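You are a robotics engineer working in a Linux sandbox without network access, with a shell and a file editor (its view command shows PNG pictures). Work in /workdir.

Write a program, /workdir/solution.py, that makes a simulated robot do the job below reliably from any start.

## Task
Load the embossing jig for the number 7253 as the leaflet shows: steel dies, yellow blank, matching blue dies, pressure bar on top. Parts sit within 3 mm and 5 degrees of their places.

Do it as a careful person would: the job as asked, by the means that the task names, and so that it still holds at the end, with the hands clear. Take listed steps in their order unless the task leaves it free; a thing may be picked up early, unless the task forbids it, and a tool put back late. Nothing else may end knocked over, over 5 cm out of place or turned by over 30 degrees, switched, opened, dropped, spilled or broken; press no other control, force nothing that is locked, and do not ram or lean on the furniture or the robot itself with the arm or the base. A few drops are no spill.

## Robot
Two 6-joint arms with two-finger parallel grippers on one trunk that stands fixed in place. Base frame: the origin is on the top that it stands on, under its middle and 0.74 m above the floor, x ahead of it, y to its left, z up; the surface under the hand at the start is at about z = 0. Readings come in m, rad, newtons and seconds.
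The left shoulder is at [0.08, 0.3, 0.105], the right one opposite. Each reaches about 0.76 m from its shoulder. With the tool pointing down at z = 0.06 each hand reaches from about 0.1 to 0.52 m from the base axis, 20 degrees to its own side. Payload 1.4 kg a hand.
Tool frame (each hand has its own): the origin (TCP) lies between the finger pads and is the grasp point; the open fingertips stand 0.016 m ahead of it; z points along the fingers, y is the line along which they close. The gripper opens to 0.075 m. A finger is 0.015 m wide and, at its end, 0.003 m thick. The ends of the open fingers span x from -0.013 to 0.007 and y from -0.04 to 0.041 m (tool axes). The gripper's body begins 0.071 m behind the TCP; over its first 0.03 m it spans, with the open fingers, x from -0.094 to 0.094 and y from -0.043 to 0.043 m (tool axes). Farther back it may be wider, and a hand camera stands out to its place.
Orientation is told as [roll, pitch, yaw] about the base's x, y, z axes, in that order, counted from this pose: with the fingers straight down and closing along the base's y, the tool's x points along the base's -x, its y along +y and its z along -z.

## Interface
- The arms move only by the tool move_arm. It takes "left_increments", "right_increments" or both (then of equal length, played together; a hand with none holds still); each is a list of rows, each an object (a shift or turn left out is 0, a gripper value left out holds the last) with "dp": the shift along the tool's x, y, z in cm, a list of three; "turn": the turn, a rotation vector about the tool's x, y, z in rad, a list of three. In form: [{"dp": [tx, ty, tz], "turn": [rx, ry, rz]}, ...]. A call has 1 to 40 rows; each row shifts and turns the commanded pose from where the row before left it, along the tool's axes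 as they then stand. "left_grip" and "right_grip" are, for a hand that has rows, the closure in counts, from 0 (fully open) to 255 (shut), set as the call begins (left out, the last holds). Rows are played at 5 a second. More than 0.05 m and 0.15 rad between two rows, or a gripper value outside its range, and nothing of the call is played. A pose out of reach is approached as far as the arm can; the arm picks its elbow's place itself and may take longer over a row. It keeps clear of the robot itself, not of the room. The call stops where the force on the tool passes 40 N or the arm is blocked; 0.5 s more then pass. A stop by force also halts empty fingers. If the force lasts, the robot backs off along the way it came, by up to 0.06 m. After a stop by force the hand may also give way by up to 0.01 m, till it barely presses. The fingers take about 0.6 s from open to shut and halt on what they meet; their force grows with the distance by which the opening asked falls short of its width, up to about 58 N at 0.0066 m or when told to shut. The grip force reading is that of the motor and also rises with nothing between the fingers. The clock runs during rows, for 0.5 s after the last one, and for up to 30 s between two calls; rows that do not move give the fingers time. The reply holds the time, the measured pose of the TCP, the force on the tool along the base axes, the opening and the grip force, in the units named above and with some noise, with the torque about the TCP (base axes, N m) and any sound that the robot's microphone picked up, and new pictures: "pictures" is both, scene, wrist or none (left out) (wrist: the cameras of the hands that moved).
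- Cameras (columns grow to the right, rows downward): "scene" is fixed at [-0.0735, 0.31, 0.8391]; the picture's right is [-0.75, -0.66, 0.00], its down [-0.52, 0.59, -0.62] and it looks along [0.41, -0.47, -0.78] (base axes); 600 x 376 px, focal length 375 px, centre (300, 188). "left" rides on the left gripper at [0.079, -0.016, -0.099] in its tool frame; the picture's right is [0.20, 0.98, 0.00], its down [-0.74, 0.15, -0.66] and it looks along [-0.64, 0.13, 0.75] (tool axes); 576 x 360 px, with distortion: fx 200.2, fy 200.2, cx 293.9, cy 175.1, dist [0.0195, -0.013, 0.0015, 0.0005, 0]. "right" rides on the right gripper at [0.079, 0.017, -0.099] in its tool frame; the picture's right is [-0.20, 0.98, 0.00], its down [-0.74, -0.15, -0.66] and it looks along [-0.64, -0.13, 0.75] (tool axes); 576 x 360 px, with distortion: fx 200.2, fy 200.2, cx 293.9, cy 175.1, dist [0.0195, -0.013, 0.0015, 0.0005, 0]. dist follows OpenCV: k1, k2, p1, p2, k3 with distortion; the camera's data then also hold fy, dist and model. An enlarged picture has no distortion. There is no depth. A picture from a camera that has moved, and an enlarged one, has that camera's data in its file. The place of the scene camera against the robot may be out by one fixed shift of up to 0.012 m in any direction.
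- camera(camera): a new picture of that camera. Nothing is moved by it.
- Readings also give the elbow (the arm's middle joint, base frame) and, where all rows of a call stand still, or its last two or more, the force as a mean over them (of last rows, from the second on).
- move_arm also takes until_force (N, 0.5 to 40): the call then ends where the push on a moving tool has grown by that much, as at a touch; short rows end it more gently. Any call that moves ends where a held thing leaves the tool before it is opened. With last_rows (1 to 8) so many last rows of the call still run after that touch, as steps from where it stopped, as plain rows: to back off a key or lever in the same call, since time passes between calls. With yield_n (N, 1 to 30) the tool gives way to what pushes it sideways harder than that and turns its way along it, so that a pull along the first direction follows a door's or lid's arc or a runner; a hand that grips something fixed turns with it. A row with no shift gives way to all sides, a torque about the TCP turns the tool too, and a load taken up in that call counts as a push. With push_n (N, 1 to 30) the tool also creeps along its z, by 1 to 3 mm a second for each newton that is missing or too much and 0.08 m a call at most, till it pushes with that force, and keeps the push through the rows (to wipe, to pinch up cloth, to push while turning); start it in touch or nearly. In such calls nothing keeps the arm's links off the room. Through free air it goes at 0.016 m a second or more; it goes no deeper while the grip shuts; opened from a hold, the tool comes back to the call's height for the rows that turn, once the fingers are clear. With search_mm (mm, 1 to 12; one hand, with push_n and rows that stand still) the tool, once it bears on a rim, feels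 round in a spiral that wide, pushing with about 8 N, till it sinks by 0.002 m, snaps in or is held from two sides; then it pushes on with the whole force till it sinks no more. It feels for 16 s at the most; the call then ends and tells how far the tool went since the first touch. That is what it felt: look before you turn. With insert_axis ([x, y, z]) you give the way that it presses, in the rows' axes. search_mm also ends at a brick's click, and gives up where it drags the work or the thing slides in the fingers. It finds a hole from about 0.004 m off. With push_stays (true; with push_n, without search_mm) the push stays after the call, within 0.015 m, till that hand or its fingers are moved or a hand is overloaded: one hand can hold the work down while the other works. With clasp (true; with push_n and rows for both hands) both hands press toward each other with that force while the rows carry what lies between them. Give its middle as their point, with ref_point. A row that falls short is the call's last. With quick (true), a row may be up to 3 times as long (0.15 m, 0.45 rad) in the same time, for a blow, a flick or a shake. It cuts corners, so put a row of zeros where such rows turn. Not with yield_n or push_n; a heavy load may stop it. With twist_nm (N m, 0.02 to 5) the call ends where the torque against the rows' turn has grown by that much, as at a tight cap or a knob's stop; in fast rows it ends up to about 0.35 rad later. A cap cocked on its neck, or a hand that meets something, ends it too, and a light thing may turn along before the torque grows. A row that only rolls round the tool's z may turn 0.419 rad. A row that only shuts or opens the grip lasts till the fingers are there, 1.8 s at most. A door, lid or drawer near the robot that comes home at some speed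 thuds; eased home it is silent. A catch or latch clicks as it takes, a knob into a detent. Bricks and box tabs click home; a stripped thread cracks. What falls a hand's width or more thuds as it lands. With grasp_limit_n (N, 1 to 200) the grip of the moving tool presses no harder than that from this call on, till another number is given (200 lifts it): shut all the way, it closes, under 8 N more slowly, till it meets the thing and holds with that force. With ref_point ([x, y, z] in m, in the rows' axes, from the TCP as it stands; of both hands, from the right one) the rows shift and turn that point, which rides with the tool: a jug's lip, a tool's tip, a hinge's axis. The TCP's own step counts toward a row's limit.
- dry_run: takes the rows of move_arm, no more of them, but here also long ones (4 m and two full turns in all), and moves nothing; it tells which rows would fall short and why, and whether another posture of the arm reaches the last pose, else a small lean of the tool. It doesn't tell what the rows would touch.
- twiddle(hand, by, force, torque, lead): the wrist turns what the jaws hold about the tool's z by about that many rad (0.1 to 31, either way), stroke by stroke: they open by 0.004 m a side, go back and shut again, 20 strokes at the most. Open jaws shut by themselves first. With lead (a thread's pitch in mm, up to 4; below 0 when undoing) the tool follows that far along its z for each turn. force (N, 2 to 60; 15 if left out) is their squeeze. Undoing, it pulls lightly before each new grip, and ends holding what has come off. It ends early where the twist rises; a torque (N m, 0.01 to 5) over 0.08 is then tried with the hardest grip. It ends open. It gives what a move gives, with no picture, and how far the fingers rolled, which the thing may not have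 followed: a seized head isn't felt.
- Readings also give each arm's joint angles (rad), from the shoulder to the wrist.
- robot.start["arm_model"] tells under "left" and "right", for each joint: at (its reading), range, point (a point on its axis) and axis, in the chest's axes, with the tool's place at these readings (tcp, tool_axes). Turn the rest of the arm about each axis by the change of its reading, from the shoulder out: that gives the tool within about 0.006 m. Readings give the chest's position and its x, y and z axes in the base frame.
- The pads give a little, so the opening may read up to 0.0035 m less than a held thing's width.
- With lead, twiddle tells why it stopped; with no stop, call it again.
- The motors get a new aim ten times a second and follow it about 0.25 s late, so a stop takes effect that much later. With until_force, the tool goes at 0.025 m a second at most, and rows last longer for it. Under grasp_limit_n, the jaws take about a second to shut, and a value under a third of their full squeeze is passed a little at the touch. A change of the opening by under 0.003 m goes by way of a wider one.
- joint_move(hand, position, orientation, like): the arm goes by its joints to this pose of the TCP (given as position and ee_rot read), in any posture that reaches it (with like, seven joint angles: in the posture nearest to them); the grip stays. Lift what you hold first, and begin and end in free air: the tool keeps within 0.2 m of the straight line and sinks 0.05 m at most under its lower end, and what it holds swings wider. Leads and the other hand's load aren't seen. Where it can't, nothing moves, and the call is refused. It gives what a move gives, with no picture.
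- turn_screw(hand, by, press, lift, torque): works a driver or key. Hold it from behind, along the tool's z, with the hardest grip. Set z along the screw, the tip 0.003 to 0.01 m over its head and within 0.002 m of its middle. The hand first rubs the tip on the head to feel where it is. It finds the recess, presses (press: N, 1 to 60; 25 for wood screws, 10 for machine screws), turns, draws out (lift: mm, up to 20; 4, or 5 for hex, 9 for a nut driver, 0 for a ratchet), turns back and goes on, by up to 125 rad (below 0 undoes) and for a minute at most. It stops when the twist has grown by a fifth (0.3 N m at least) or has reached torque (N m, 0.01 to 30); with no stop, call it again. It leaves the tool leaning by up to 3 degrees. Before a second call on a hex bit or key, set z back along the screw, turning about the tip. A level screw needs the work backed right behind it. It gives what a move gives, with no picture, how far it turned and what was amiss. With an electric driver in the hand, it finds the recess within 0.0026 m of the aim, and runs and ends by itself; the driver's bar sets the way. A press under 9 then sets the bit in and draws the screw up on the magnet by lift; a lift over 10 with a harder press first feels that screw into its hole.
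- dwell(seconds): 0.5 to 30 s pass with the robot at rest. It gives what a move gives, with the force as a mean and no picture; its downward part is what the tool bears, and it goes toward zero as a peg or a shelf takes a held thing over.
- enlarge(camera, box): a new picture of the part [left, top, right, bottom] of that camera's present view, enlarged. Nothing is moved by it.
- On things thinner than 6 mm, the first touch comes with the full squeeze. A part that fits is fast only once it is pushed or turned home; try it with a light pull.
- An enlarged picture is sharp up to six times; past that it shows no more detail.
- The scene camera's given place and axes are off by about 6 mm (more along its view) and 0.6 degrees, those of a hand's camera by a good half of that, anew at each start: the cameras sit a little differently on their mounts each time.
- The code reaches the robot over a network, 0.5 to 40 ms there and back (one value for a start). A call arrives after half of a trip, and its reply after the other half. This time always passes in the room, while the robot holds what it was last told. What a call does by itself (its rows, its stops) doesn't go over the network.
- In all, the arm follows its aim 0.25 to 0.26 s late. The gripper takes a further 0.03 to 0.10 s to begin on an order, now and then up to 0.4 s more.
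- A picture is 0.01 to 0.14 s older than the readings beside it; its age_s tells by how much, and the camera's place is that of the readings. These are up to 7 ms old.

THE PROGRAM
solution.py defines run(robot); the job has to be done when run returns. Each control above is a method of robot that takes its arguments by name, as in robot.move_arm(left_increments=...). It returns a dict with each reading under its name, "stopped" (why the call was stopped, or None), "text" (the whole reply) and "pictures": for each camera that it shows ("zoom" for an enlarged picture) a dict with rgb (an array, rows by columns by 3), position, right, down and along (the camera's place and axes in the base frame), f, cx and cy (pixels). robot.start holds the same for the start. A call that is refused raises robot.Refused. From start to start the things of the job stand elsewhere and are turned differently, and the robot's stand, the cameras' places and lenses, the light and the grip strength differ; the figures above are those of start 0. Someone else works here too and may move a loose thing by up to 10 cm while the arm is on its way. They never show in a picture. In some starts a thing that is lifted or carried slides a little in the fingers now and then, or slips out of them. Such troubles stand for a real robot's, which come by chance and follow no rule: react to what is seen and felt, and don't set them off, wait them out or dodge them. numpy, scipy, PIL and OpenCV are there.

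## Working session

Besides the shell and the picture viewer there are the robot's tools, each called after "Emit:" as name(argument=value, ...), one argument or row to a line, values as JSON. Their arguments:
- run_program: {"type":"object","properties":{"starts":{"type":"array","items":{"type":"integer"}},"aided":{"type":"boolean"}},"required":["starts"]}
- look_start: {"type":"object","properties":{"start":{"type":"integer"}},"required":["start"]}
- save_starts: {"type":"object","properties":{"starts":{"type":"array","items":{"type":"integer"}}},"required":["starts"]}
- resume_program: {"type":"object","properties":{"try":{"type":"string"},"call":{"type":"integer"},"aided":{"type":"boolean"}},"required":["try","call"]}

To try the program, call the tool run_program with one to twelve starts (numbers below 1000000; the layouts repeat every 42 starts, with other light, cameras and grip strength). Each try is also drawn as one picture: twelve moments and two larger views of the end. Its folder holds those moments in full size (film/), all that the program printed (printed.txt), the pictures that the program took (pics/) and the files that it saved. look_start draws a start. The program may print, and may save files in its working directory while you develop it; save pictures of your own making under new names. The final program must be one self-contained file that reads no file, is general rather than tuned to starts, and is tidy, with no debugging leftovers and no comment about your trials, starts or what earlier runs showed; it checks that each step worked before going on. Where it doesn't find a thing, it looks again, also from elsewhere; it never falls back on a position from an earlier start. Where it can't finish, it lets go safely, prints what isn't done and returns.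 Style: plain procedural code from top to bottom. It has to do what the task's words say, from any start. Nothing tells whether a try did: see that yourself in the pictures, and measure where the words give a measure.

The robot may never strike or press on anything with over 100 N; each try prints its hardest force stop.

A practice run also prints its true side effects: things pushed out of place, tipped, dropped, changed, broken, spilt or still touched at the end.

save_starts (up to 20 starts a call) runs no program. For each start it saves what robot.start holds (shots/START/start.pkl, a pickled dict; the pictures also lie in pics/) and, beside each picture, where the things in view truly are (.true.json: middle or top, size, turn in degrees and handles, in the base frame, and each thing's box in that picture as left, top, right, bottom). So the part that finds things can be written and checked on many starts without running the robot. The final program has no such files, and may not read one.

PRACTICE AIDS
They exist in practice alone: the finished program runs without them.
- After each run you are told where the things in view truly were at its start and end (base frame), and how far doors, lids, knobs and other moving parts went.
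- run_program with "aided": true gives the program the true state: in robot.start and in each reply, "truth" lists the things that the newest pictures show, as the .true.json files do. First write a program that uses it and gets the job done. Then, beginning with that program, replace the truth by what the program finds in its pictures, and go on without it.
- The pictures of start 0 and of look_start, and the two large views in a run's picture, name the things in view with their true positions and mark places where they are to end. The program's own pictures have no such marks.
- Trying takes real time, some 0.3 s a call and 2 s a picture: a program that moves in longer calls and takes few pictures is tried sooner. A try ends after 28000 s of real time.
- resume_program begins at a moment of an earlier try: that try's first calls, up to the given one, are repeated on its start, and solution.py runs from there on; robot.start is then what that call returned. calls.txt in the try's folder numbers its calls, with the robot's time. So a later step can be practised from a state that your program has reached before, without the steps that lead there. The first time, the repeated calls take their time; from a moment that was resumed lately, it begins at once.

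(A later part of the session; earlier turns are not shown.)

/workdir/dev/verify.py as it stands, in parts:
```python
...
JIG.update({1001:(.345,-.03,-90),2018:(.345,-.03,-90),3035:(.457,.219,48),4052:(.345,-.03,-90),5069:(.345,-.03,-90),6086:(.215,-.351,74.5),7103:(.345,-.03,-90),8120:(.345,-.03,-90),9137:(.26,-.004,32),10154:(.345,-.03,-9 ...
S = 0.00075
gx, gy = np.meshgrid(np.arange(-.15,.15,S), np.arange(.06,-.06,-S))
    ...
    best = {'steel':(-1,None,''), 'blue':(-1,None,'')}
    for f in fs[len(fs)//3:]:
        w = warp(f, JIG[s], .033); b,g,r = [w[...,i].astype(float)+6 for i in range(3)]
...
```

Emit:
run_program(
  starts=[11171,20003,20044,20085,20126,20167,20208,20249,20290,20331,20372,20413],
)

```text
start 11171: the program ran to its end; ended at 868 s after 714 calls; force stops 0; side effects: none; picture: runs/056_start11171/film.png
truly, at the start (base frame, m): embossing jig middle [0.345, -0.13, 0.036], turned -90.0 degrees; plate blank middle [0.48, 0.033, 0.019], turned -96.0 degrees; pressure bar middle [0.537, -0.439, 0.007], turned 92.0 degrees; steel die middle [0.528, -0.113, 0.008], turned 68.0 degrees; steel die middle [0.196, 0.145, 0.008], turned -65.0 degrees; steel die middle [0.353, 0.081, 0.008], turned -138.0 degrees; steel die middle [0.465, 0.216, 0.008], turned 162.0 degrees; nylon die middle [0.234, -0.314, 0.007], turned 72.0 degrees; nylon die middle [0.229, -0.448, 0.007], turned 37.0 degrees; nylon die middle [0.236, -0.036, 0.007], turned 59.0 degrees; nylon die middle [0.119, -0.159, 0.007], turned -22.0 degrees; reflective tape roll middle [0.61, 0.33, 0.013], turned -180.0 degrees; reflective tape roll middle [0.62, 0.45, 0.013], turned -180.0 degrees; wooden batten middle [0.48, 0.033, 0.009], turned -96.0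 degrees; printing screen middle [0.405, 0.59, 0.01], turned -87.0 degrees; embossing leaflet middle [0.679, -0.13, 0.133], turned -90.0 degrees
truly, at the end (base frame, m): embossing jig middle [0.345, -0.13, 0.036], turned -90.0 degrees; plate blank middle [0.346, -0.129, 0.037], turned -90.0 degrees; pressure bar middle [0.345, -0.13, 0.059], turned -90.0 degrees; steel die middle [0.345, -0.055, 0.029], turned -90.0 degrees; steel die middle [0.345, -0.105, 0.029], turned -90.0 degrees; steel die middle [0.345, -0.155, 0.029], turned -90.0 degrees; steel die middle [0.345, -0.205, 0.029], turned -90.0 degrees; nylon die middle [0.345, -0.055, 0.045], turned -90.0 degrees; nylon die middle [0.345, -0.105, 0.045], turned -90.0 degrees; nylon die middle [0.345, -0.155, 0.045], turned -90.0 degrees; nylon die middle [0.345, -0.205, 0.045], turned -90.0 degrees; printing screen middle [0.405, 0.59, 0.01], turned -87.0 degrees
The jig is loaded.

start 20003: the program ran to its end; ended at 1045 s after 838 calls; force stops 0; side effects: none; picture: runs/056_start20003/film.png
truly, at the start (base frame, m): embossing jig middle [0.457, 0.219, 0.036], turned 48.0 degrees; plate blank middle [0.515, 0.126, 0.019], turned -139.0 degrees; pressure bar middle [0.308, -0.045, 0.007], turned -102.0 degrees; steel die middle [0.252, 0.273, 0.008], turned -147.0 degrees; steel die middle [0.378, 0.299, 0.008], turned 129.0 degrees; steel die middle [0.732, 0.216, 0.008], turned 52.0 degrees; steel die middle [0.284, 0.395, 0.008], turned -32.0 degrees; nylon die middle [0.092, 0.078, 0.007], turned -32.0 degrees; nylon die middle [0.203, -0.216, 0.007], turned -115.0 degrees; nylon die middle [0.266, 0.095, 0.007], turned -86.0 degrees; nylon die middle [0.202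, 0.039, 0.007], turned -114.0 degrees; reflective tape roll middle [0.255, -0.339, 0.013], turned 135.0 degrees; reflective tape roll middle [0.361, -0.375, 0.013], turned 135.0 degrees; reflective tape roll middle [0.449, -0.315, 0.013], turned 135.0 degrees; reflective tape roll middle [0.269, -0.453, 0.013], turned 135.0 degrees; reflective tape roll middle [0.17, -0.41, 0.013], turned 135.0 degrees
truly, at the end (base frame, m): embossing jig middle [0.457, 0.219, 0.036], turned 48.0 degrees; plate blank middle [0.458, 0.219, 0.037], turned -132.0 degrees; pressure bar middle [0.457, 0.219, 0.059], turned 48.0 degrees; steel die middle [0.406, 0.163, 0.029], turned 48.0 degrees; steel die middle [0.44, 0.201, 0.029], turned 48.0 degrees; steel die middle [0.474, 0.237, 0.029], turned 48.0 degrees; steel die middle [0.507, 0.274, 0.029], turned 48.0 degrees; nylon die middle [0.406, 0.164, 0.045], turned 48.0 degrees; nylon die middle [0.44, 0.201, 0.045], turned 48.0 degrees; nylon die middle [0.474, 0.238, 0.045], turned 48.0 degrees; nylon die middle [0.507, 0.275, 0.045], turned 48.0 degrees; reflective tape roll middle [0.17, -0.41, 0.013], turned 135.0 degrees; reflective tape roll middle [0.269, -0.453, 0.013], turned 135.0 degrees; reflective tape roll middle [0.255, -0.339, 0.013], turned 135.0 degrees; reflective tape roll middle [0.361, -0.375, 0.013], turned 135.0 degrees; reflective tape roll middle [0.449, -0.315, 0.013], turned 135.0 degrees
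The jig is loaded.

start 20044: the program ran to its end; ended at 754 s after 653 calls; force stops 0; side effects: none; picture: runs/056_start20044/film.png
truly, at the start (base frame, m): embossing jig middle [0.301, 0.243, 0.036], turned 73.0 degrees; plate blank middle [0.539, 0.086, 0.019], turned -132.0 degrees; pressure bar middle [0.261, -0.113, 0.007], turned 41.0 degrees; steel die middle [0.492, 0.393, 0.008], turned 133.0 degrees; steel die middle [0.529, 0.228, 0.008], turned -59.0 degrees; steel die middle [0.356, 0.497, 0.008], turned 120.0 degrees; steel die middle [0.688, 0.311, 0.008], turned 76.0 degrees; nylon die middle [0.408, 0.088, 0.007], turned 47.0 degrees; nylon die middle [0.135, 0.09, 0.007], turned 60.0 degrees; nylon die middle [0.119, -0.14, 0.007], turned 104.0 degrees; nylon die middle [0.214, 0.006, 0.007], turned 107.0 degrees; reflective tape roll middle [0.255, -0.339, 0.013], turned 135.0 degrees; reflective tape roll middle [0.361, -0.375, 0.013], turned 135.0 degrees; reflective tape roll middle [0.449, -0.315, 0.013], turned 135.0 degrees; reflective tape roll middle [0.269, -0.453, 0.013], turned 135.0 degrees; reflective tape roll middle [0.17, -0.41, 0.013], turned 135.0 degrees
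truly, at the end (base frame, m): embossing jig middle [0.301, 0.243, 0.036], turned 73.0 degrees; plate blank middle [0.3, 0.244, 0.037], turned -107.0 degrees; pressure bar middle [0.3, 0.242, 0.059], turned -107.0 degrees; steel die middle [0.279, 0.171, 0.029], turned 73.0 degrees; steel die middle [0.293, 0.219, 0.029], turned 73.0 degrees; steel die middle [0.308, 0.266, 0.029], turned 73.0 degrees; steel die middle [0.322, 0.314, 0.029], turned 73.0 degrees; nylon die middle [0.279, 0.171, 0.045], turned 73.0 degrees; nylon die middle [0.293, 0.219, 0.045], turned 74.0 degrees; nylon die middle [0.308, 0.266, 0.045], turned 73.0 degrees; nylon die middle [0.322, 0.315, 0.045], turned 73.0 degrees; reflective tape roll middle [0.17, -0.41, 0.013], turned 135.0 degrees; reflective tape roll middle [0.269, -0.453, 0.013], turned 135.0 degrees; reflective tape roll middle [0.255, -0.339, 0.013], turned 135.0 degrees; reflective tape roll middle [0.361, -0.375, 0.013], turned 135.0 degrees; reflective tape roll middle [0.449, -0.315, 0.013], turned 135.0 degrees
The steel 3 does not lie where it was seen.
The jig is loaded.

start 20085: the program ran to its end; ended at 769 s after 665 calls; force stops 0; side effects: none; picture: runs/056_start20085/film.png
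truly, at the start (base frame, m): embossing jig middle [0.345, -0.03, 0.036], turned -90.0 degrees; plate blank middle [0.494, 0.117, 0.019], turned -96.0 degrees; pressure bar middle [0.479, -0.361, 0.007], turned -77.0 degrees; steel die middle [0.325, 0.209, 0.008], turned 27.0 degrees; steel die middle [0.318, 0.291, 0.008], turned -103.0 degrees; steel die middle [0.455, 0.298, 0.008], turned 61.0 degrees; steel die middle [0.158, 0.039, 0.008], turned -91.0 degrees; nylon die middle [0.18, -0.433, 0.007], turned -36.0 degrees; nylon die middle [0.225, -0.043, 0.007], turned 70.0 degrees; nylon die middle [0.367, -0.325, 0.007], turned 138.0 degrees; nylon die middle [0.244, -0.272, 0.007], turned -127.0 degrees; wooden batten middle [0.494, 0.117, 0.009], turned -96.0 degrees; reflective tape roll middle [0.61, 0.43, 0.013], turned -180.0 degrees; reflective tape roll middle [0.62, -0.46, 0.013], turned 180.0 degrees; reflective tape roll middle [0.71, 0.38, 0.013], turned 180.0 degrees; reflective tape roll middle [0.62, 0.55, 0.013], turned -180.0 degrees
truly, at the end (base frame, m): embossing jig middle [0.345, -0.03, 0.036], turned -90.0 degrees; plate blank middle [0.344, -0.031, 0.037], turned -90.0 degrees; pressure bar middle [0.345, -0.03, 0.059], turned 90.0 degrees; steel die middle [0.345, 0.045, 0.029], turned -90.0 degrees; steel die middle [0.345, -0.005, 0.029], turned -90.0 degrees; steel die middle [0.345, -0.055, 0.029], turned -90.0 degrees; steel die middle [0.345, -0.105, 0.029], turned -90.0 degrees; nylon die middle [0.345, 0.045, 0.045], turned -90.0 degrees; nylon die middle [0.345, -0.005, 0.045], turned -90.0 degrees; nylon die middle [0.345, -0.055, 0.045], turned -90.0 degrees; nylon die middle [0.345, -0.105, 0.045], turned -90.0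 degrees; printing screen middle [0.405, 0.69, 0.01], turned -87.0 degrees
The jig is loaded.

start 20126: the program ran to its end; ended at 870 s after 726 calls; force stops 0; side effects: none; picture: runs/056_start20126/film.png
truly, at the start (base frame, m): embossing jig middle [0.345, -0.13, 0.036], turned -90.0 degrees; plate blank middle [0.469, 0.04, 0.019], turned -77.0 degrees; pressure bar middle [0.265, -0.529, 0.007], turned 26.0 degrees; steel die middle [0.494, 0.26, 0.008], turned -67.0 degrees; steel die middle [0.149, 0.044, 0.008], turned 83.0 degrees; steel die middle [0.314, 0.127, 0.008], turned 125.0 degrees; steel die middle [0.484, -0.09, 0.008], turned -104.0 degrees; nylon die middle [0.4, -0.325, 0.007], turned -118.0 degrees; nylon die middle [0.239, -0.408, 0.007], turned 96.0 degrees; nylon die middle [0.219, -0.197, 0.007], turned 87.0 degrees; nylon die middle [0.453, -0.416, 0.007], turned 147.0 degrees; reflective tape roll middle [0.61, 0.33, 0.013], turned -180.0 degrees; wooden batten middle [0.469, 0.04, 0.009], turned -77.0 degrees; reflective tape roll middle [0.62, 0.45, 0.013], turned -180.0 degrees; printing screen middle [0.405, 0.59, 0.01], turned -87.0 degrees; embossing leaflet middle [0.64, -0.077, 0.133], turned -89.0 degrees
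truly, at the end (base frame, m): embossing jig middle [0.345, -0.13, 0.036], turned -90.0 degrees; plate blank middle [0.345, -0.131, 0.037], turned -90.0 degrees; pressure bar middle [0.345, -0.13, 0.059], turned 90.0 degrees; steel die middle [0.345, -0.055, 0.029], turned -90.0 degrees; steel die middle [0.345, -0.105, 0.029], turned -90.0 degrees; steel die middle [0.345, -0.155, 0.029], turned -90.0 degrees; steel die middle [0.345, -0.205, 0.029], turned -90.0 degrees; nylon die middle [0.345, -0.055, 0.045], turned -90.0 degrees; nylon die middle [0.345, -0.105, 0.045], turned -90.0 degrees; nylon die middle [0.345, -0.155, 0.045], turned -90.0 degrees; nylon die middle [0.345, -0.205, 0.045], turned -90.0 degrees; printing screen middle [0.405, 0.59, 0.01], turned -87.0 degrees
The jig is loaded.

start 20167: the program ran to its end; ended at 698 s after 589 calls; force stops 0; side effects: none; picture: runs/056_start20167/film.png
truly, at the start (base frame, m): embossing jig middle [0.239, -0.156, 0.036], turned -88.0 degrees; plate blank middle [0.463, 0.089, 0.019], turned -79.0 degrees; pressure bar middle [0.474, -0.305, 0.007], turned 111.0 degrees; steel die middle [0.369, -0.056, 0.008], turned -95.0 degrees; steel die middle [0.276, 0.293, 0.008], turned 9.0 degrees; steel die middle [0.363, -0.26, 0.008], turned -131.0 degrees; steel die middle [0.544, 0.015, 0.008], turned -12.0 degrees; nylon die middle [0.423, -0.517, 0.007], turned -110.0 degrees; nylon die middle [0.314, -0.378, 0.007], turned -161.0 degrees; nylon die middle [0.354, -0.123, 0.007], turned -78.0 degrees; nylon die middle [0.222, -0.409, 0.007], turned -28.0 degrees; reflective tape roll middle [0.61, 0.33, 0.013], turned -180.0 degrees; wooden batten middle [0.463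, 0.089, 0.009], turned -79.0 degrees; reflective tape roll middle [0.62, 0.45, 0.013], turned -180.0 degrees; printing screen middle [0.405, 0.59, 0.01], turned -87.0 degrees; embossing leaflet middle [0.679, -0.13, 0.133], turned -90.0 degrees
truly, at the end (base frame, m): embossing jig middle [0.239, -0.156, 0.036], turned -88.0 degrees; plate blank middle [0.24, -0.157, 0.037], turned -88.0 degrees; pressure bar middle [0.239, -0.156, 0.059], turned -88.0 degrees; steel die middle [0.236, -0.081, 0.029], turned -88.0 degrees; steel die middle [0.238, -0.131, 0.029], turned -88.0 degrees; steel die middle [0.24, -0.181, 0.029], turned -88.0 degrees; steel die middle [0.241, -0.231, 0.029], turned -88.0 degrees; nylon die middle [0.237, -0.081, 0.045], turned -88.0 degrees; nylon die middle [0.238, -0.131, 0.045], turned -88.0 degrees; nylon die middle [0.24, -0.181, 0.045], turned -89.0 degrees; nylon die middle [0.242, -0.231, 0.045], turned -88.0 degrees; printing screen middle [0.405, 0.59, 0.01], turned -87.0 degrees
The jig is loaded.

start 20208: the program ran to its end; ended at 924 s after 733 calls; force stops 0; side effects: none; picture: runs/056_start20208/film.png
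truly, at the start (base frame, m): embossing jig middle [0.271, -0.083, 0.036], turned 154.0 degrees; plate blank middle [0.487, 0.033, 0.019], turned -92.0 degrees; pressure bar middle [0.512, -0.273, 0.007], turned -85.0 degrees; steel die middle [0.152, 0.178, 0.008], turned 163.0 degrees; steel die middle [0.347, 0.089, 0.008], turned -175.0 degrees; steel die middle [0.141, 0.089, 0.008], turned 46.0 degrees; steel die middle [0.298, 0.28, 0.008], turned 104.0 degrees; nylon die middle [0.204, -0.464, 0.007], turned 49.0 degrees; nylon die middle [0.349, -0.34, 0.007], turned -156.0 degrees; nylon die middle [0.421, -0.477, 0.007], turned -93.0 degrees; nylon die middle [0.259, -0.358, 0.007], turned 101.0 degrees; reflective tape roll middle [0.61, 0.33, 0.013], turned -180.0 degrees; reflective tape roll middle [0.62, 0.45, 0.013], turned -180.0 degrees; wooden batten middle [0.487, 0.033, 0.009], turned -92.0 degrees; printing screen middle [0.405, 0.59, 0.01], turned -87.0 degrees; embossing leaflet middle [0.674, -0.108, 0.133], turned -92.0 degrees
truly, at the end (base frame, m): embossing jig middle [0.271, -0.083, 0.036], turned 154.0 degrees; plate blank middle [0.272, -0.084, 0.037], turned -26.0 degrees; pressure bar middle [0.271, -0.083, 0.059], turned -26.0 degrees; steel die middle [0.339, -0.116, 0.029], turned 154.0 degrees; steel die middle [0.293, -0.094, 0.029], turned 154.0 degrees; steel die middle [0.249, -0.072, 0.029], turned 154.0 degrees; steel die middle [0.204, -0.05, 0.029], turned 154.0 degrees; nylon die middle [0.338, -0.116, 0.045], turned 154.0 degrees; nylon die middle [0.293, -0.094, 0.045], turned 154.0 degrees; nylon die middle [0.248, -0.072, 0.045], turned 154.0 degrees; nylon die middle [0.204, -0.05, 0.045], turned 154.0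 degrees; printing screen middle [0.405, 0.59, 0.01], turned -87.0 degrees
The right arm was stopped: stopped in row 8 (right hand): the held thing left the tool; the commanded pose is now the measured one.
The steel 7 has slipped out of the fingers.
The fingers have not got down beside the steel 7.
The right arm was stopped: stopped in row 4 (right hand): the held thing left the tool; the commanded pose is now the measured one.
The steel 5 has slipped out of the fingers.
The jig is loaded.

start 20249: the program ran to its end; ended at 659 s after 570 calls; force stops 0; side effects: none; picture: runs/056_start20249/film.png
truly, at the start (base frame, m): embossing jig middle [0.345, -0.03, 0.036], turned -90.0 degrees; plate blank middle [0.475, 0.113, 0.019], turned -69.0 degrees; pressure bar middle [0.497, -0.144, 0.007], turned -113.0 degrees; steel die middle [0.437, 0.304, 0.008], turned -175.0 degrees; steel die middle [0.34, 0.182, 0.008], turned 144.0 degrees; steel die middle [0.233, 0.022, 0.008], turned 77.0 degrees; steel die middle [0.233, 0.326, 0.008], turned 17.0 degrees; nylon die middle [0.229, -0.054, 0.007], turned -77.0 degrees; nylon die middle [0.4, -0.382, 0.007], turned -38.0 degrees; nylon die middle [0.299, -0.418, 0.007], turned -81.0 degrees; nylon die middle [0.25, -0.158, 0.007], turned 4.0 degrees; wooden batten middle [0.475, 0.113, 0.009], turned -69.0 degrees; reflective tape roll middle [0.61, 0.43, 0.013], turned -180.0 degrees; reflective tape roll middle [0.62, -0.46, 0.013], turned 180.0 degrees; reflective tape roll middle [0.71, 0.38, 0.013], turned 180.0 degrees; reflective tape roll middle [0.62, 0.55, 0.013], turned -180.0 degrees
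truly, at the end (base frame, m): embossing jig middle [0.345, -0.03, 0.036], turned -90.0 degrees; plate blank middle [0.345, -0.031, 0.037], turned -90.0 degrees; pressure bar middle [0.345, -0.03, 0.059], turned -90.0 degrees; steel die middle [0.345, 0.045, 0.029], turned -90.0 degrees; steel die middle [0.345, -0.005, 0.029], turned -90.0 degrees; steel die middle [0.345, -0.055, 0.029], turned -90.0 degrees; nylon die middle [0.345, 0.045, 0.045], turned -90.0 degrees; nylon die middle [0.345, -0.005, 0.045], turned -90.0 degrees; nylon die middle [0.345, -0.055, 0.045], turned -90.0 degrees; nylon die middle [0.345, -0.105, 0.045], turned -90.0 degrees; printing screen middle [0.405, 0.69, 0.01], turned -87.0 degrees
The jig is loaded.

start 20290: the program ran to its end; ended at 718 s after 640 calls; force stops 0; side effects: none; picture: runs/056_start20290/film.png
truly, at the start (base frame, m): embossing jig middle [0.265, -0.329, 0.036], turned 75.0 degrees; plate blank middle [0.466, -0.223, 0.019], turned -106.0 degrees; pressure bar middle [0.449, -0.552, 0.007], turned -91.0 degrees; steel die middle [0.555, -0.055, 0.008], turned 148.0 degrees; steel die middle [0.385, 0.062, 0.008], turned -155.0 degrees; steel die middle [0.163, -0.101, 0.008], turned -152.0 degrees; steel die middle [0.356, -0.05, 0.008], turned 83.0 degrees; nylon die middle [0.539, -0.624, 0.007], turned 55.0 degrees; nylon die middle [0.11, -0.495, 0.007], turned 128.0 degrees; nylon die middle [0.532, -0.395, 0.007], turned 96.0 degrees; nylon die middle [0.368, -0.758, 0.007], turned -10.0 degrees; printing screen middle [0.405, 0.39, 0.01], turned -87.0 degrees; wooden batten middle [0.466, -0.223, 0.009], turned -106.0 degrees; reflective tape roll middle [0.62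, 0.25, 0.013], turned -180.0 degrees; embossing leaflet middle [0.679, -0.33, 0.133], turned -90.0 degrees; reflective tape roll middle [0.61, 0.13, 0.013], turned -180.0 degrees
truly, at the end (base frame, m): embossing jig middle [0.265, -0.329, 0.036], turned 75.0 degrees; plate blank middle [0.264, -0.329, 0.037], turned 75.0 degrees; pressure bar middle [0.265, -0.329, 0.059], turned 75.0 degrees; steel die middle [0.246, -0.402, 0.029], turned 75.0 degrees; steel die middle [0.259, -0.353, 0.029], turned 75.0 degrees; steel die middle [0.271, -0.305, 0.029], turned 75.0 degrees; steel die middle [0.284, -0.256, 0.029], turned 75.0 degrees; nylon die middle [0.246, -0.402, 0.045], turned 75.0 degrees; nylon die middle [0.259, -0.353, 0.045], turned 75.0 degrees; nylon die middle [0.271, -0.305, 0.045], turned 75.0 degrees; nylon die middle [0.284, -0.256, 0.045], turned 75.0 degrees; printing screen middle [0.405, 0.39, 0.01], turned -87.0 degrees; wooden batten middle [0.466, -0.223, 0.009], turned -106.0 degrees
The steel 5 does not lie where it was seen.
The steel 5 does not lie where it was seen.
The jig is loaded.

start 20331: the program ran to its end; ended at 818 s after 688 calls; force stops 0; side effects: none; picture: runs/056_start20331/film.png
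truly, at the start (base frame, m): embossing jig middle [0.249, -0.062, 0.036], turned -15.0 degrees; plate blank middle [0.453, 0.164, 0.019], turned -97.0 degrees; pressure bar middle [0.448, -0.16, 0.007], turned -89.0 degrees; steel die middle [0.192, 0.083, 0.008], turned -52.0 degrees; steel die middle [0.201, 0.219, 0.008], turned -120.0 degrees; steel die middle [0.357, 0.18, 0.008], turned -15.0 degrees; steel die middle [0.297, 0.29, 0.008], turned 21.0 degrees; nylon die middle [0.493, -0.155, 0.007], turned -175.0 degrees; nylon die middle [0.268, -0.263, 0.007], turned 142.0 degrees; nylon die middle [0.171, -0.211, 0.007], turned 38.0 degrees; nylon die middle [0.352, -0.378, 0.007], turned -60.0 degrees; reflective tape roll middle [0.57, -0.41, 0.013], turned 180.0 degrees; reflective tape roll middle [0.56, 0.48, 0.013], turned -180.0 degrees; reflective tape roll middle [0.56, -0.52, 0.013], turned 180.0 degrees; reflective tape roll middle [0.67, -0.36, 0.013], turned 180.0 degrees; reflective tape roll middle [0.69, -0.255, 0.013], turned 180.0 degrees
truly, at the end (base frame, m): embossing jig middle [0.249, -0.062, 0.036], turned -15.0 degrees; plate blank middle [0.248, -0.061, 0.037], turned -15.0 degrees; pressure bar middle [0.249, -0.062, 0.059], turned 165.0 degrees; steel die middle [0.225, -0.056, 0.029], turned -15.0 degrees; steel die middle [0.273, -0.068, 0.029], turned -15.0 degrees; steel die middle [0.322, -0.082, 0.029], turned -15.0 degrees; nylon die middle [0.176, -0.042, 0.045], turned -15.0 degrees; nylon die middle [0.225, -0.055, 0.045], turned -15.0 degrees; nylon die middle [0.273, -0.068, 0.045], turned -15.0 degrees; nylon die middle [0.321, -0.081, 0.045], turned -15.0 degrees; printing screen middle [0.355, 0.74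, 0.01], turned -87.0 degrees
The left arm was stopped: stopped in row 13 (left hand): the held thing left the tool; the commanded pose is now the measured one.
The steel 5 has slipped out of the fingers.
The jig is loaded.

start 20372: the program ran to its end; ended at 820 s after 679 calls; force stops 0; side effects: none; picture: runs/056_start20372/film.png
truly, at the start (base frame, m): embossing jig middle [0.345, -0.03, 0.036], turned -90.0 degrees; plate blank middle [0.488, 0.168, 0.019], turned -99.0 degrees; pressure bar middle [0.506, -0.163, 0.007], turned 79.0 degrees; steel die middle [0.214, 0.048, 0.008], turned -68.0 degrees; steel die middle [0.294, 0.262, 0.008], turned 113.0 degrees; steel die middle [0.318, 0.177, 0.008], turned 118.0 degrees; steel die middle [0.174, 0.17, 0.008], turned 170.0 degrees; nylon die middle [0.121, -0.067, 0.007], turned -36.0 degrees; nylon die middle [0.257, -0.323, 0.007], turned 179.0 degrees; nylon die middle [0.293, -0.459, 0.007], turned 149.0 degrees; nylon die middle [0.214, -0.018, 0.007], turned 94.0 degrees; wooden batten middle [0.488, 0.168, 0.009], turned -99.0 degrees; reflective tape roll middle [0.61, 0.43, 0.013], turned -180.0 degrees; reflective tape roll middle [0.62, -0.46, 0.013], turned 180.0 degrees; reflective tape roll middle [0.71, 0.38, 0.013], turned 180.0 degrees; reflective tape roll middle [0.62, 0.55, 0.013], turned -180.0 degrees
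truly, at the end (base frame, m): embossing jig middle [0.345, -0.03, 0.036], turned -90.0 degrees; plate blank middle [0.345, -0.031, 0.037], turned -90.0 degrees; pressure bar middle [0.345, -0.03, 0.059], turned 90.0 degrees; steel die middle [0.345, 0.045, 0.029], turned -90.0 degrees; steel die middle [0.345, -0.005, 0.029], turned -90.0 degrees; steel die middle [0.345, -0.055, 0.029], turned -90.0 degrees; nylon die middle [0.345, 0.045, 0.045], turned -90.0 degrees; nylon die middle [0.345, -0.005, 0.045], turned -90.0 degrees; nylon die middle [0.345, -0.055, 0.045], turned -90.0 degrees; nylon die middle [0.345, -0.105, 0.045], turned -90.0 degrees; printing screen middle [0.405, 0.69, 0.01], turned -87.0 degrees
The jig is loaded.

start 20413: the program ran to its end; ended at 702 s after 597 calls; force stops 0; side effects: none; picture: runs/056_start20413/film.png
truly, at the start (base frame, m): embossing jig middle [0.324, -0.024, 0.036], turned -109.0 degrees; plate blank middle [0.491, 0.138, 0.019], turned -95.0 degrees; pressure bar middle [0.517, -0.129, 0.007], turned 104.0 degrees; steel die middle [0.263, 0.272, 0.008], turned -29.0 degrees; steel die middle [0.424, 0.293, 0.008], turned -112.0 degrees; steel die middle [0.292, 0.183, 0.008], turned 178.0 degrees; steel die middle [0.138, 0.006, 0.008], turned 43.0 degrees; nylon die middle [0.391, -0.295, 0.007], turned -157.0 degrees; nylon die middle [0.486, -0.36, 0.007], turned 80.0 degrees; nylon die middle [0.436, -0.434, 0.007], turned 43.0 degrees; nylon die middle [0.232, -0.304, 0.007], turned -97.0 degrees; wooden batten middle [0.491, 0.138, 0.009], turned -95.0 degrees; reflective tape roll middle [0.61, 0.43, 0.013], turned -180.0 degrees; reflective tape roll middle [0.71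, 0.38, 0.013], turned 180.0 degrees; reflective tape roll middle [0.62, 0.55, 0.013], turned -180.0 degrees; reflective tape roll middle [0.72, -0.41, 0.013], turned 180.0 degrees
truly, at the end (base frame, m): embossing jig middle [0.324, -0.024, 0.036], turned -109.0 degrees; plate blank middle [0.323, -0.024, 0.037], turned -108.0 degrees; pressure bar middle [0.324, -0.024, 0.059], turned 71.0 degrees; steel die middle [0.348, 0.047, 0.029], turned -109.0 degrees; steel die middle [0.332, 0.0, 0.029], turned -109.0 degrees; steel die middle [0.316, -0.048, 0.029], turned -109.0 degrees; nylon die middle [0.348, 0.047, 0.045], turned -109.0 degrees; nylon die middle [0.332, 0.0, 0.045], turned -109.0 degrees; nylon die middle [0.316, -0.048, 0.045], turned -109.0 degrees; nylon die middle [0.3, -0.095, 0.045], turned -108.0 degrees; printing screen middle [0.405, 0.69, 0.01], turned -87.0 degrees
The steel 7 does not lie as expected.
The right arm has not got to its goal.
The jig is loaded.
```

```bash
cd /workdir && python3 - <<'EOF'
s=open('dev/verify.py').read()
s=s.replace("S = 0.00075","JIG.update({20003:(.457,.219,48),20044:(.301,.243,73),20085:(.345,-.03,-90),20126:(.345,-.13,-90),20167:(.239,-.156,-88),20208:(.271,-.083,154),20249:(.345,-.03,-90),20290:(.265,-.329,75),20331:(.249,-.062,-15),20372:(.345,-.03,-90),20413:(.324,-.024,-109)})\nS = 0.00075")
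s=s.replace("fs[len(fs)//3:]","fs[len(fs)//4:]")
open('dev/verify.py','w').write(s)
EOF
python3 dev/verify.py check/h1.png 11171 20003 20044 20085 20126 20167 & python3 dev/verify.py check/h2.png 20208 20249 20290 20331 20372 20413; wait; python3 -c "
import cv2,numpy as np
cv2.imwrite('check/h.png',np.vstack([cv2.imread('check/h1.png'),cv2.imread('check/h2.png')]))"
cmp solution.py runs/056_start20413/solution.py && cmp solution.py dev/sol.py && echo "solution.py is the tested plain build"; grep -c -i -E "truth|dbg|debug|open\(|pickle|imread|imwrite" solution.py; grep -E "^(import|from) " solution.py
```

```text
solution.py is the tested plain build
0
from contextlib import suppress
from functools import lru_cache
from itertools import compress, product
from types import SimpleNamespace
import cv2
import numpy as np
from scipy.spatial.transform import Rotation
```

View /workdir/check/h.png

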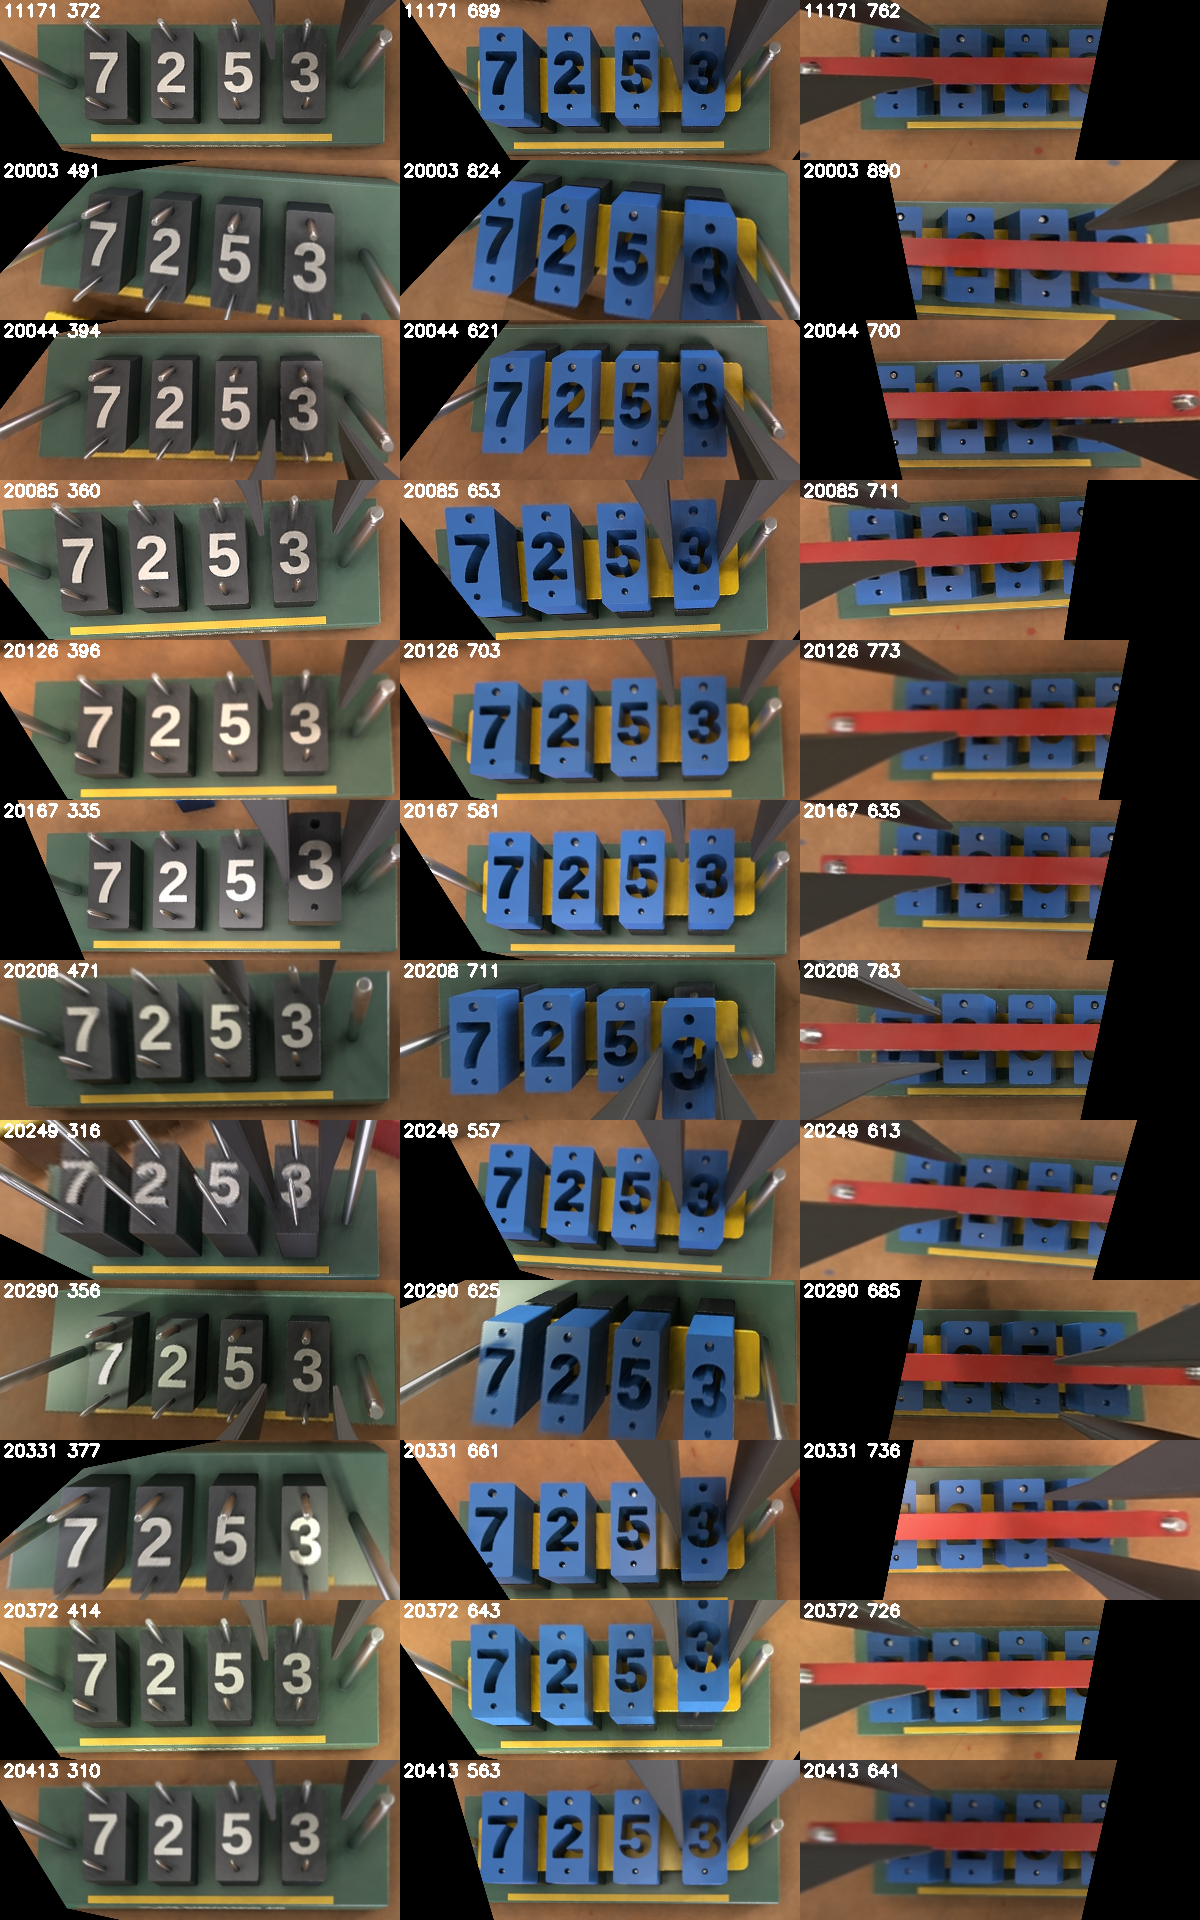

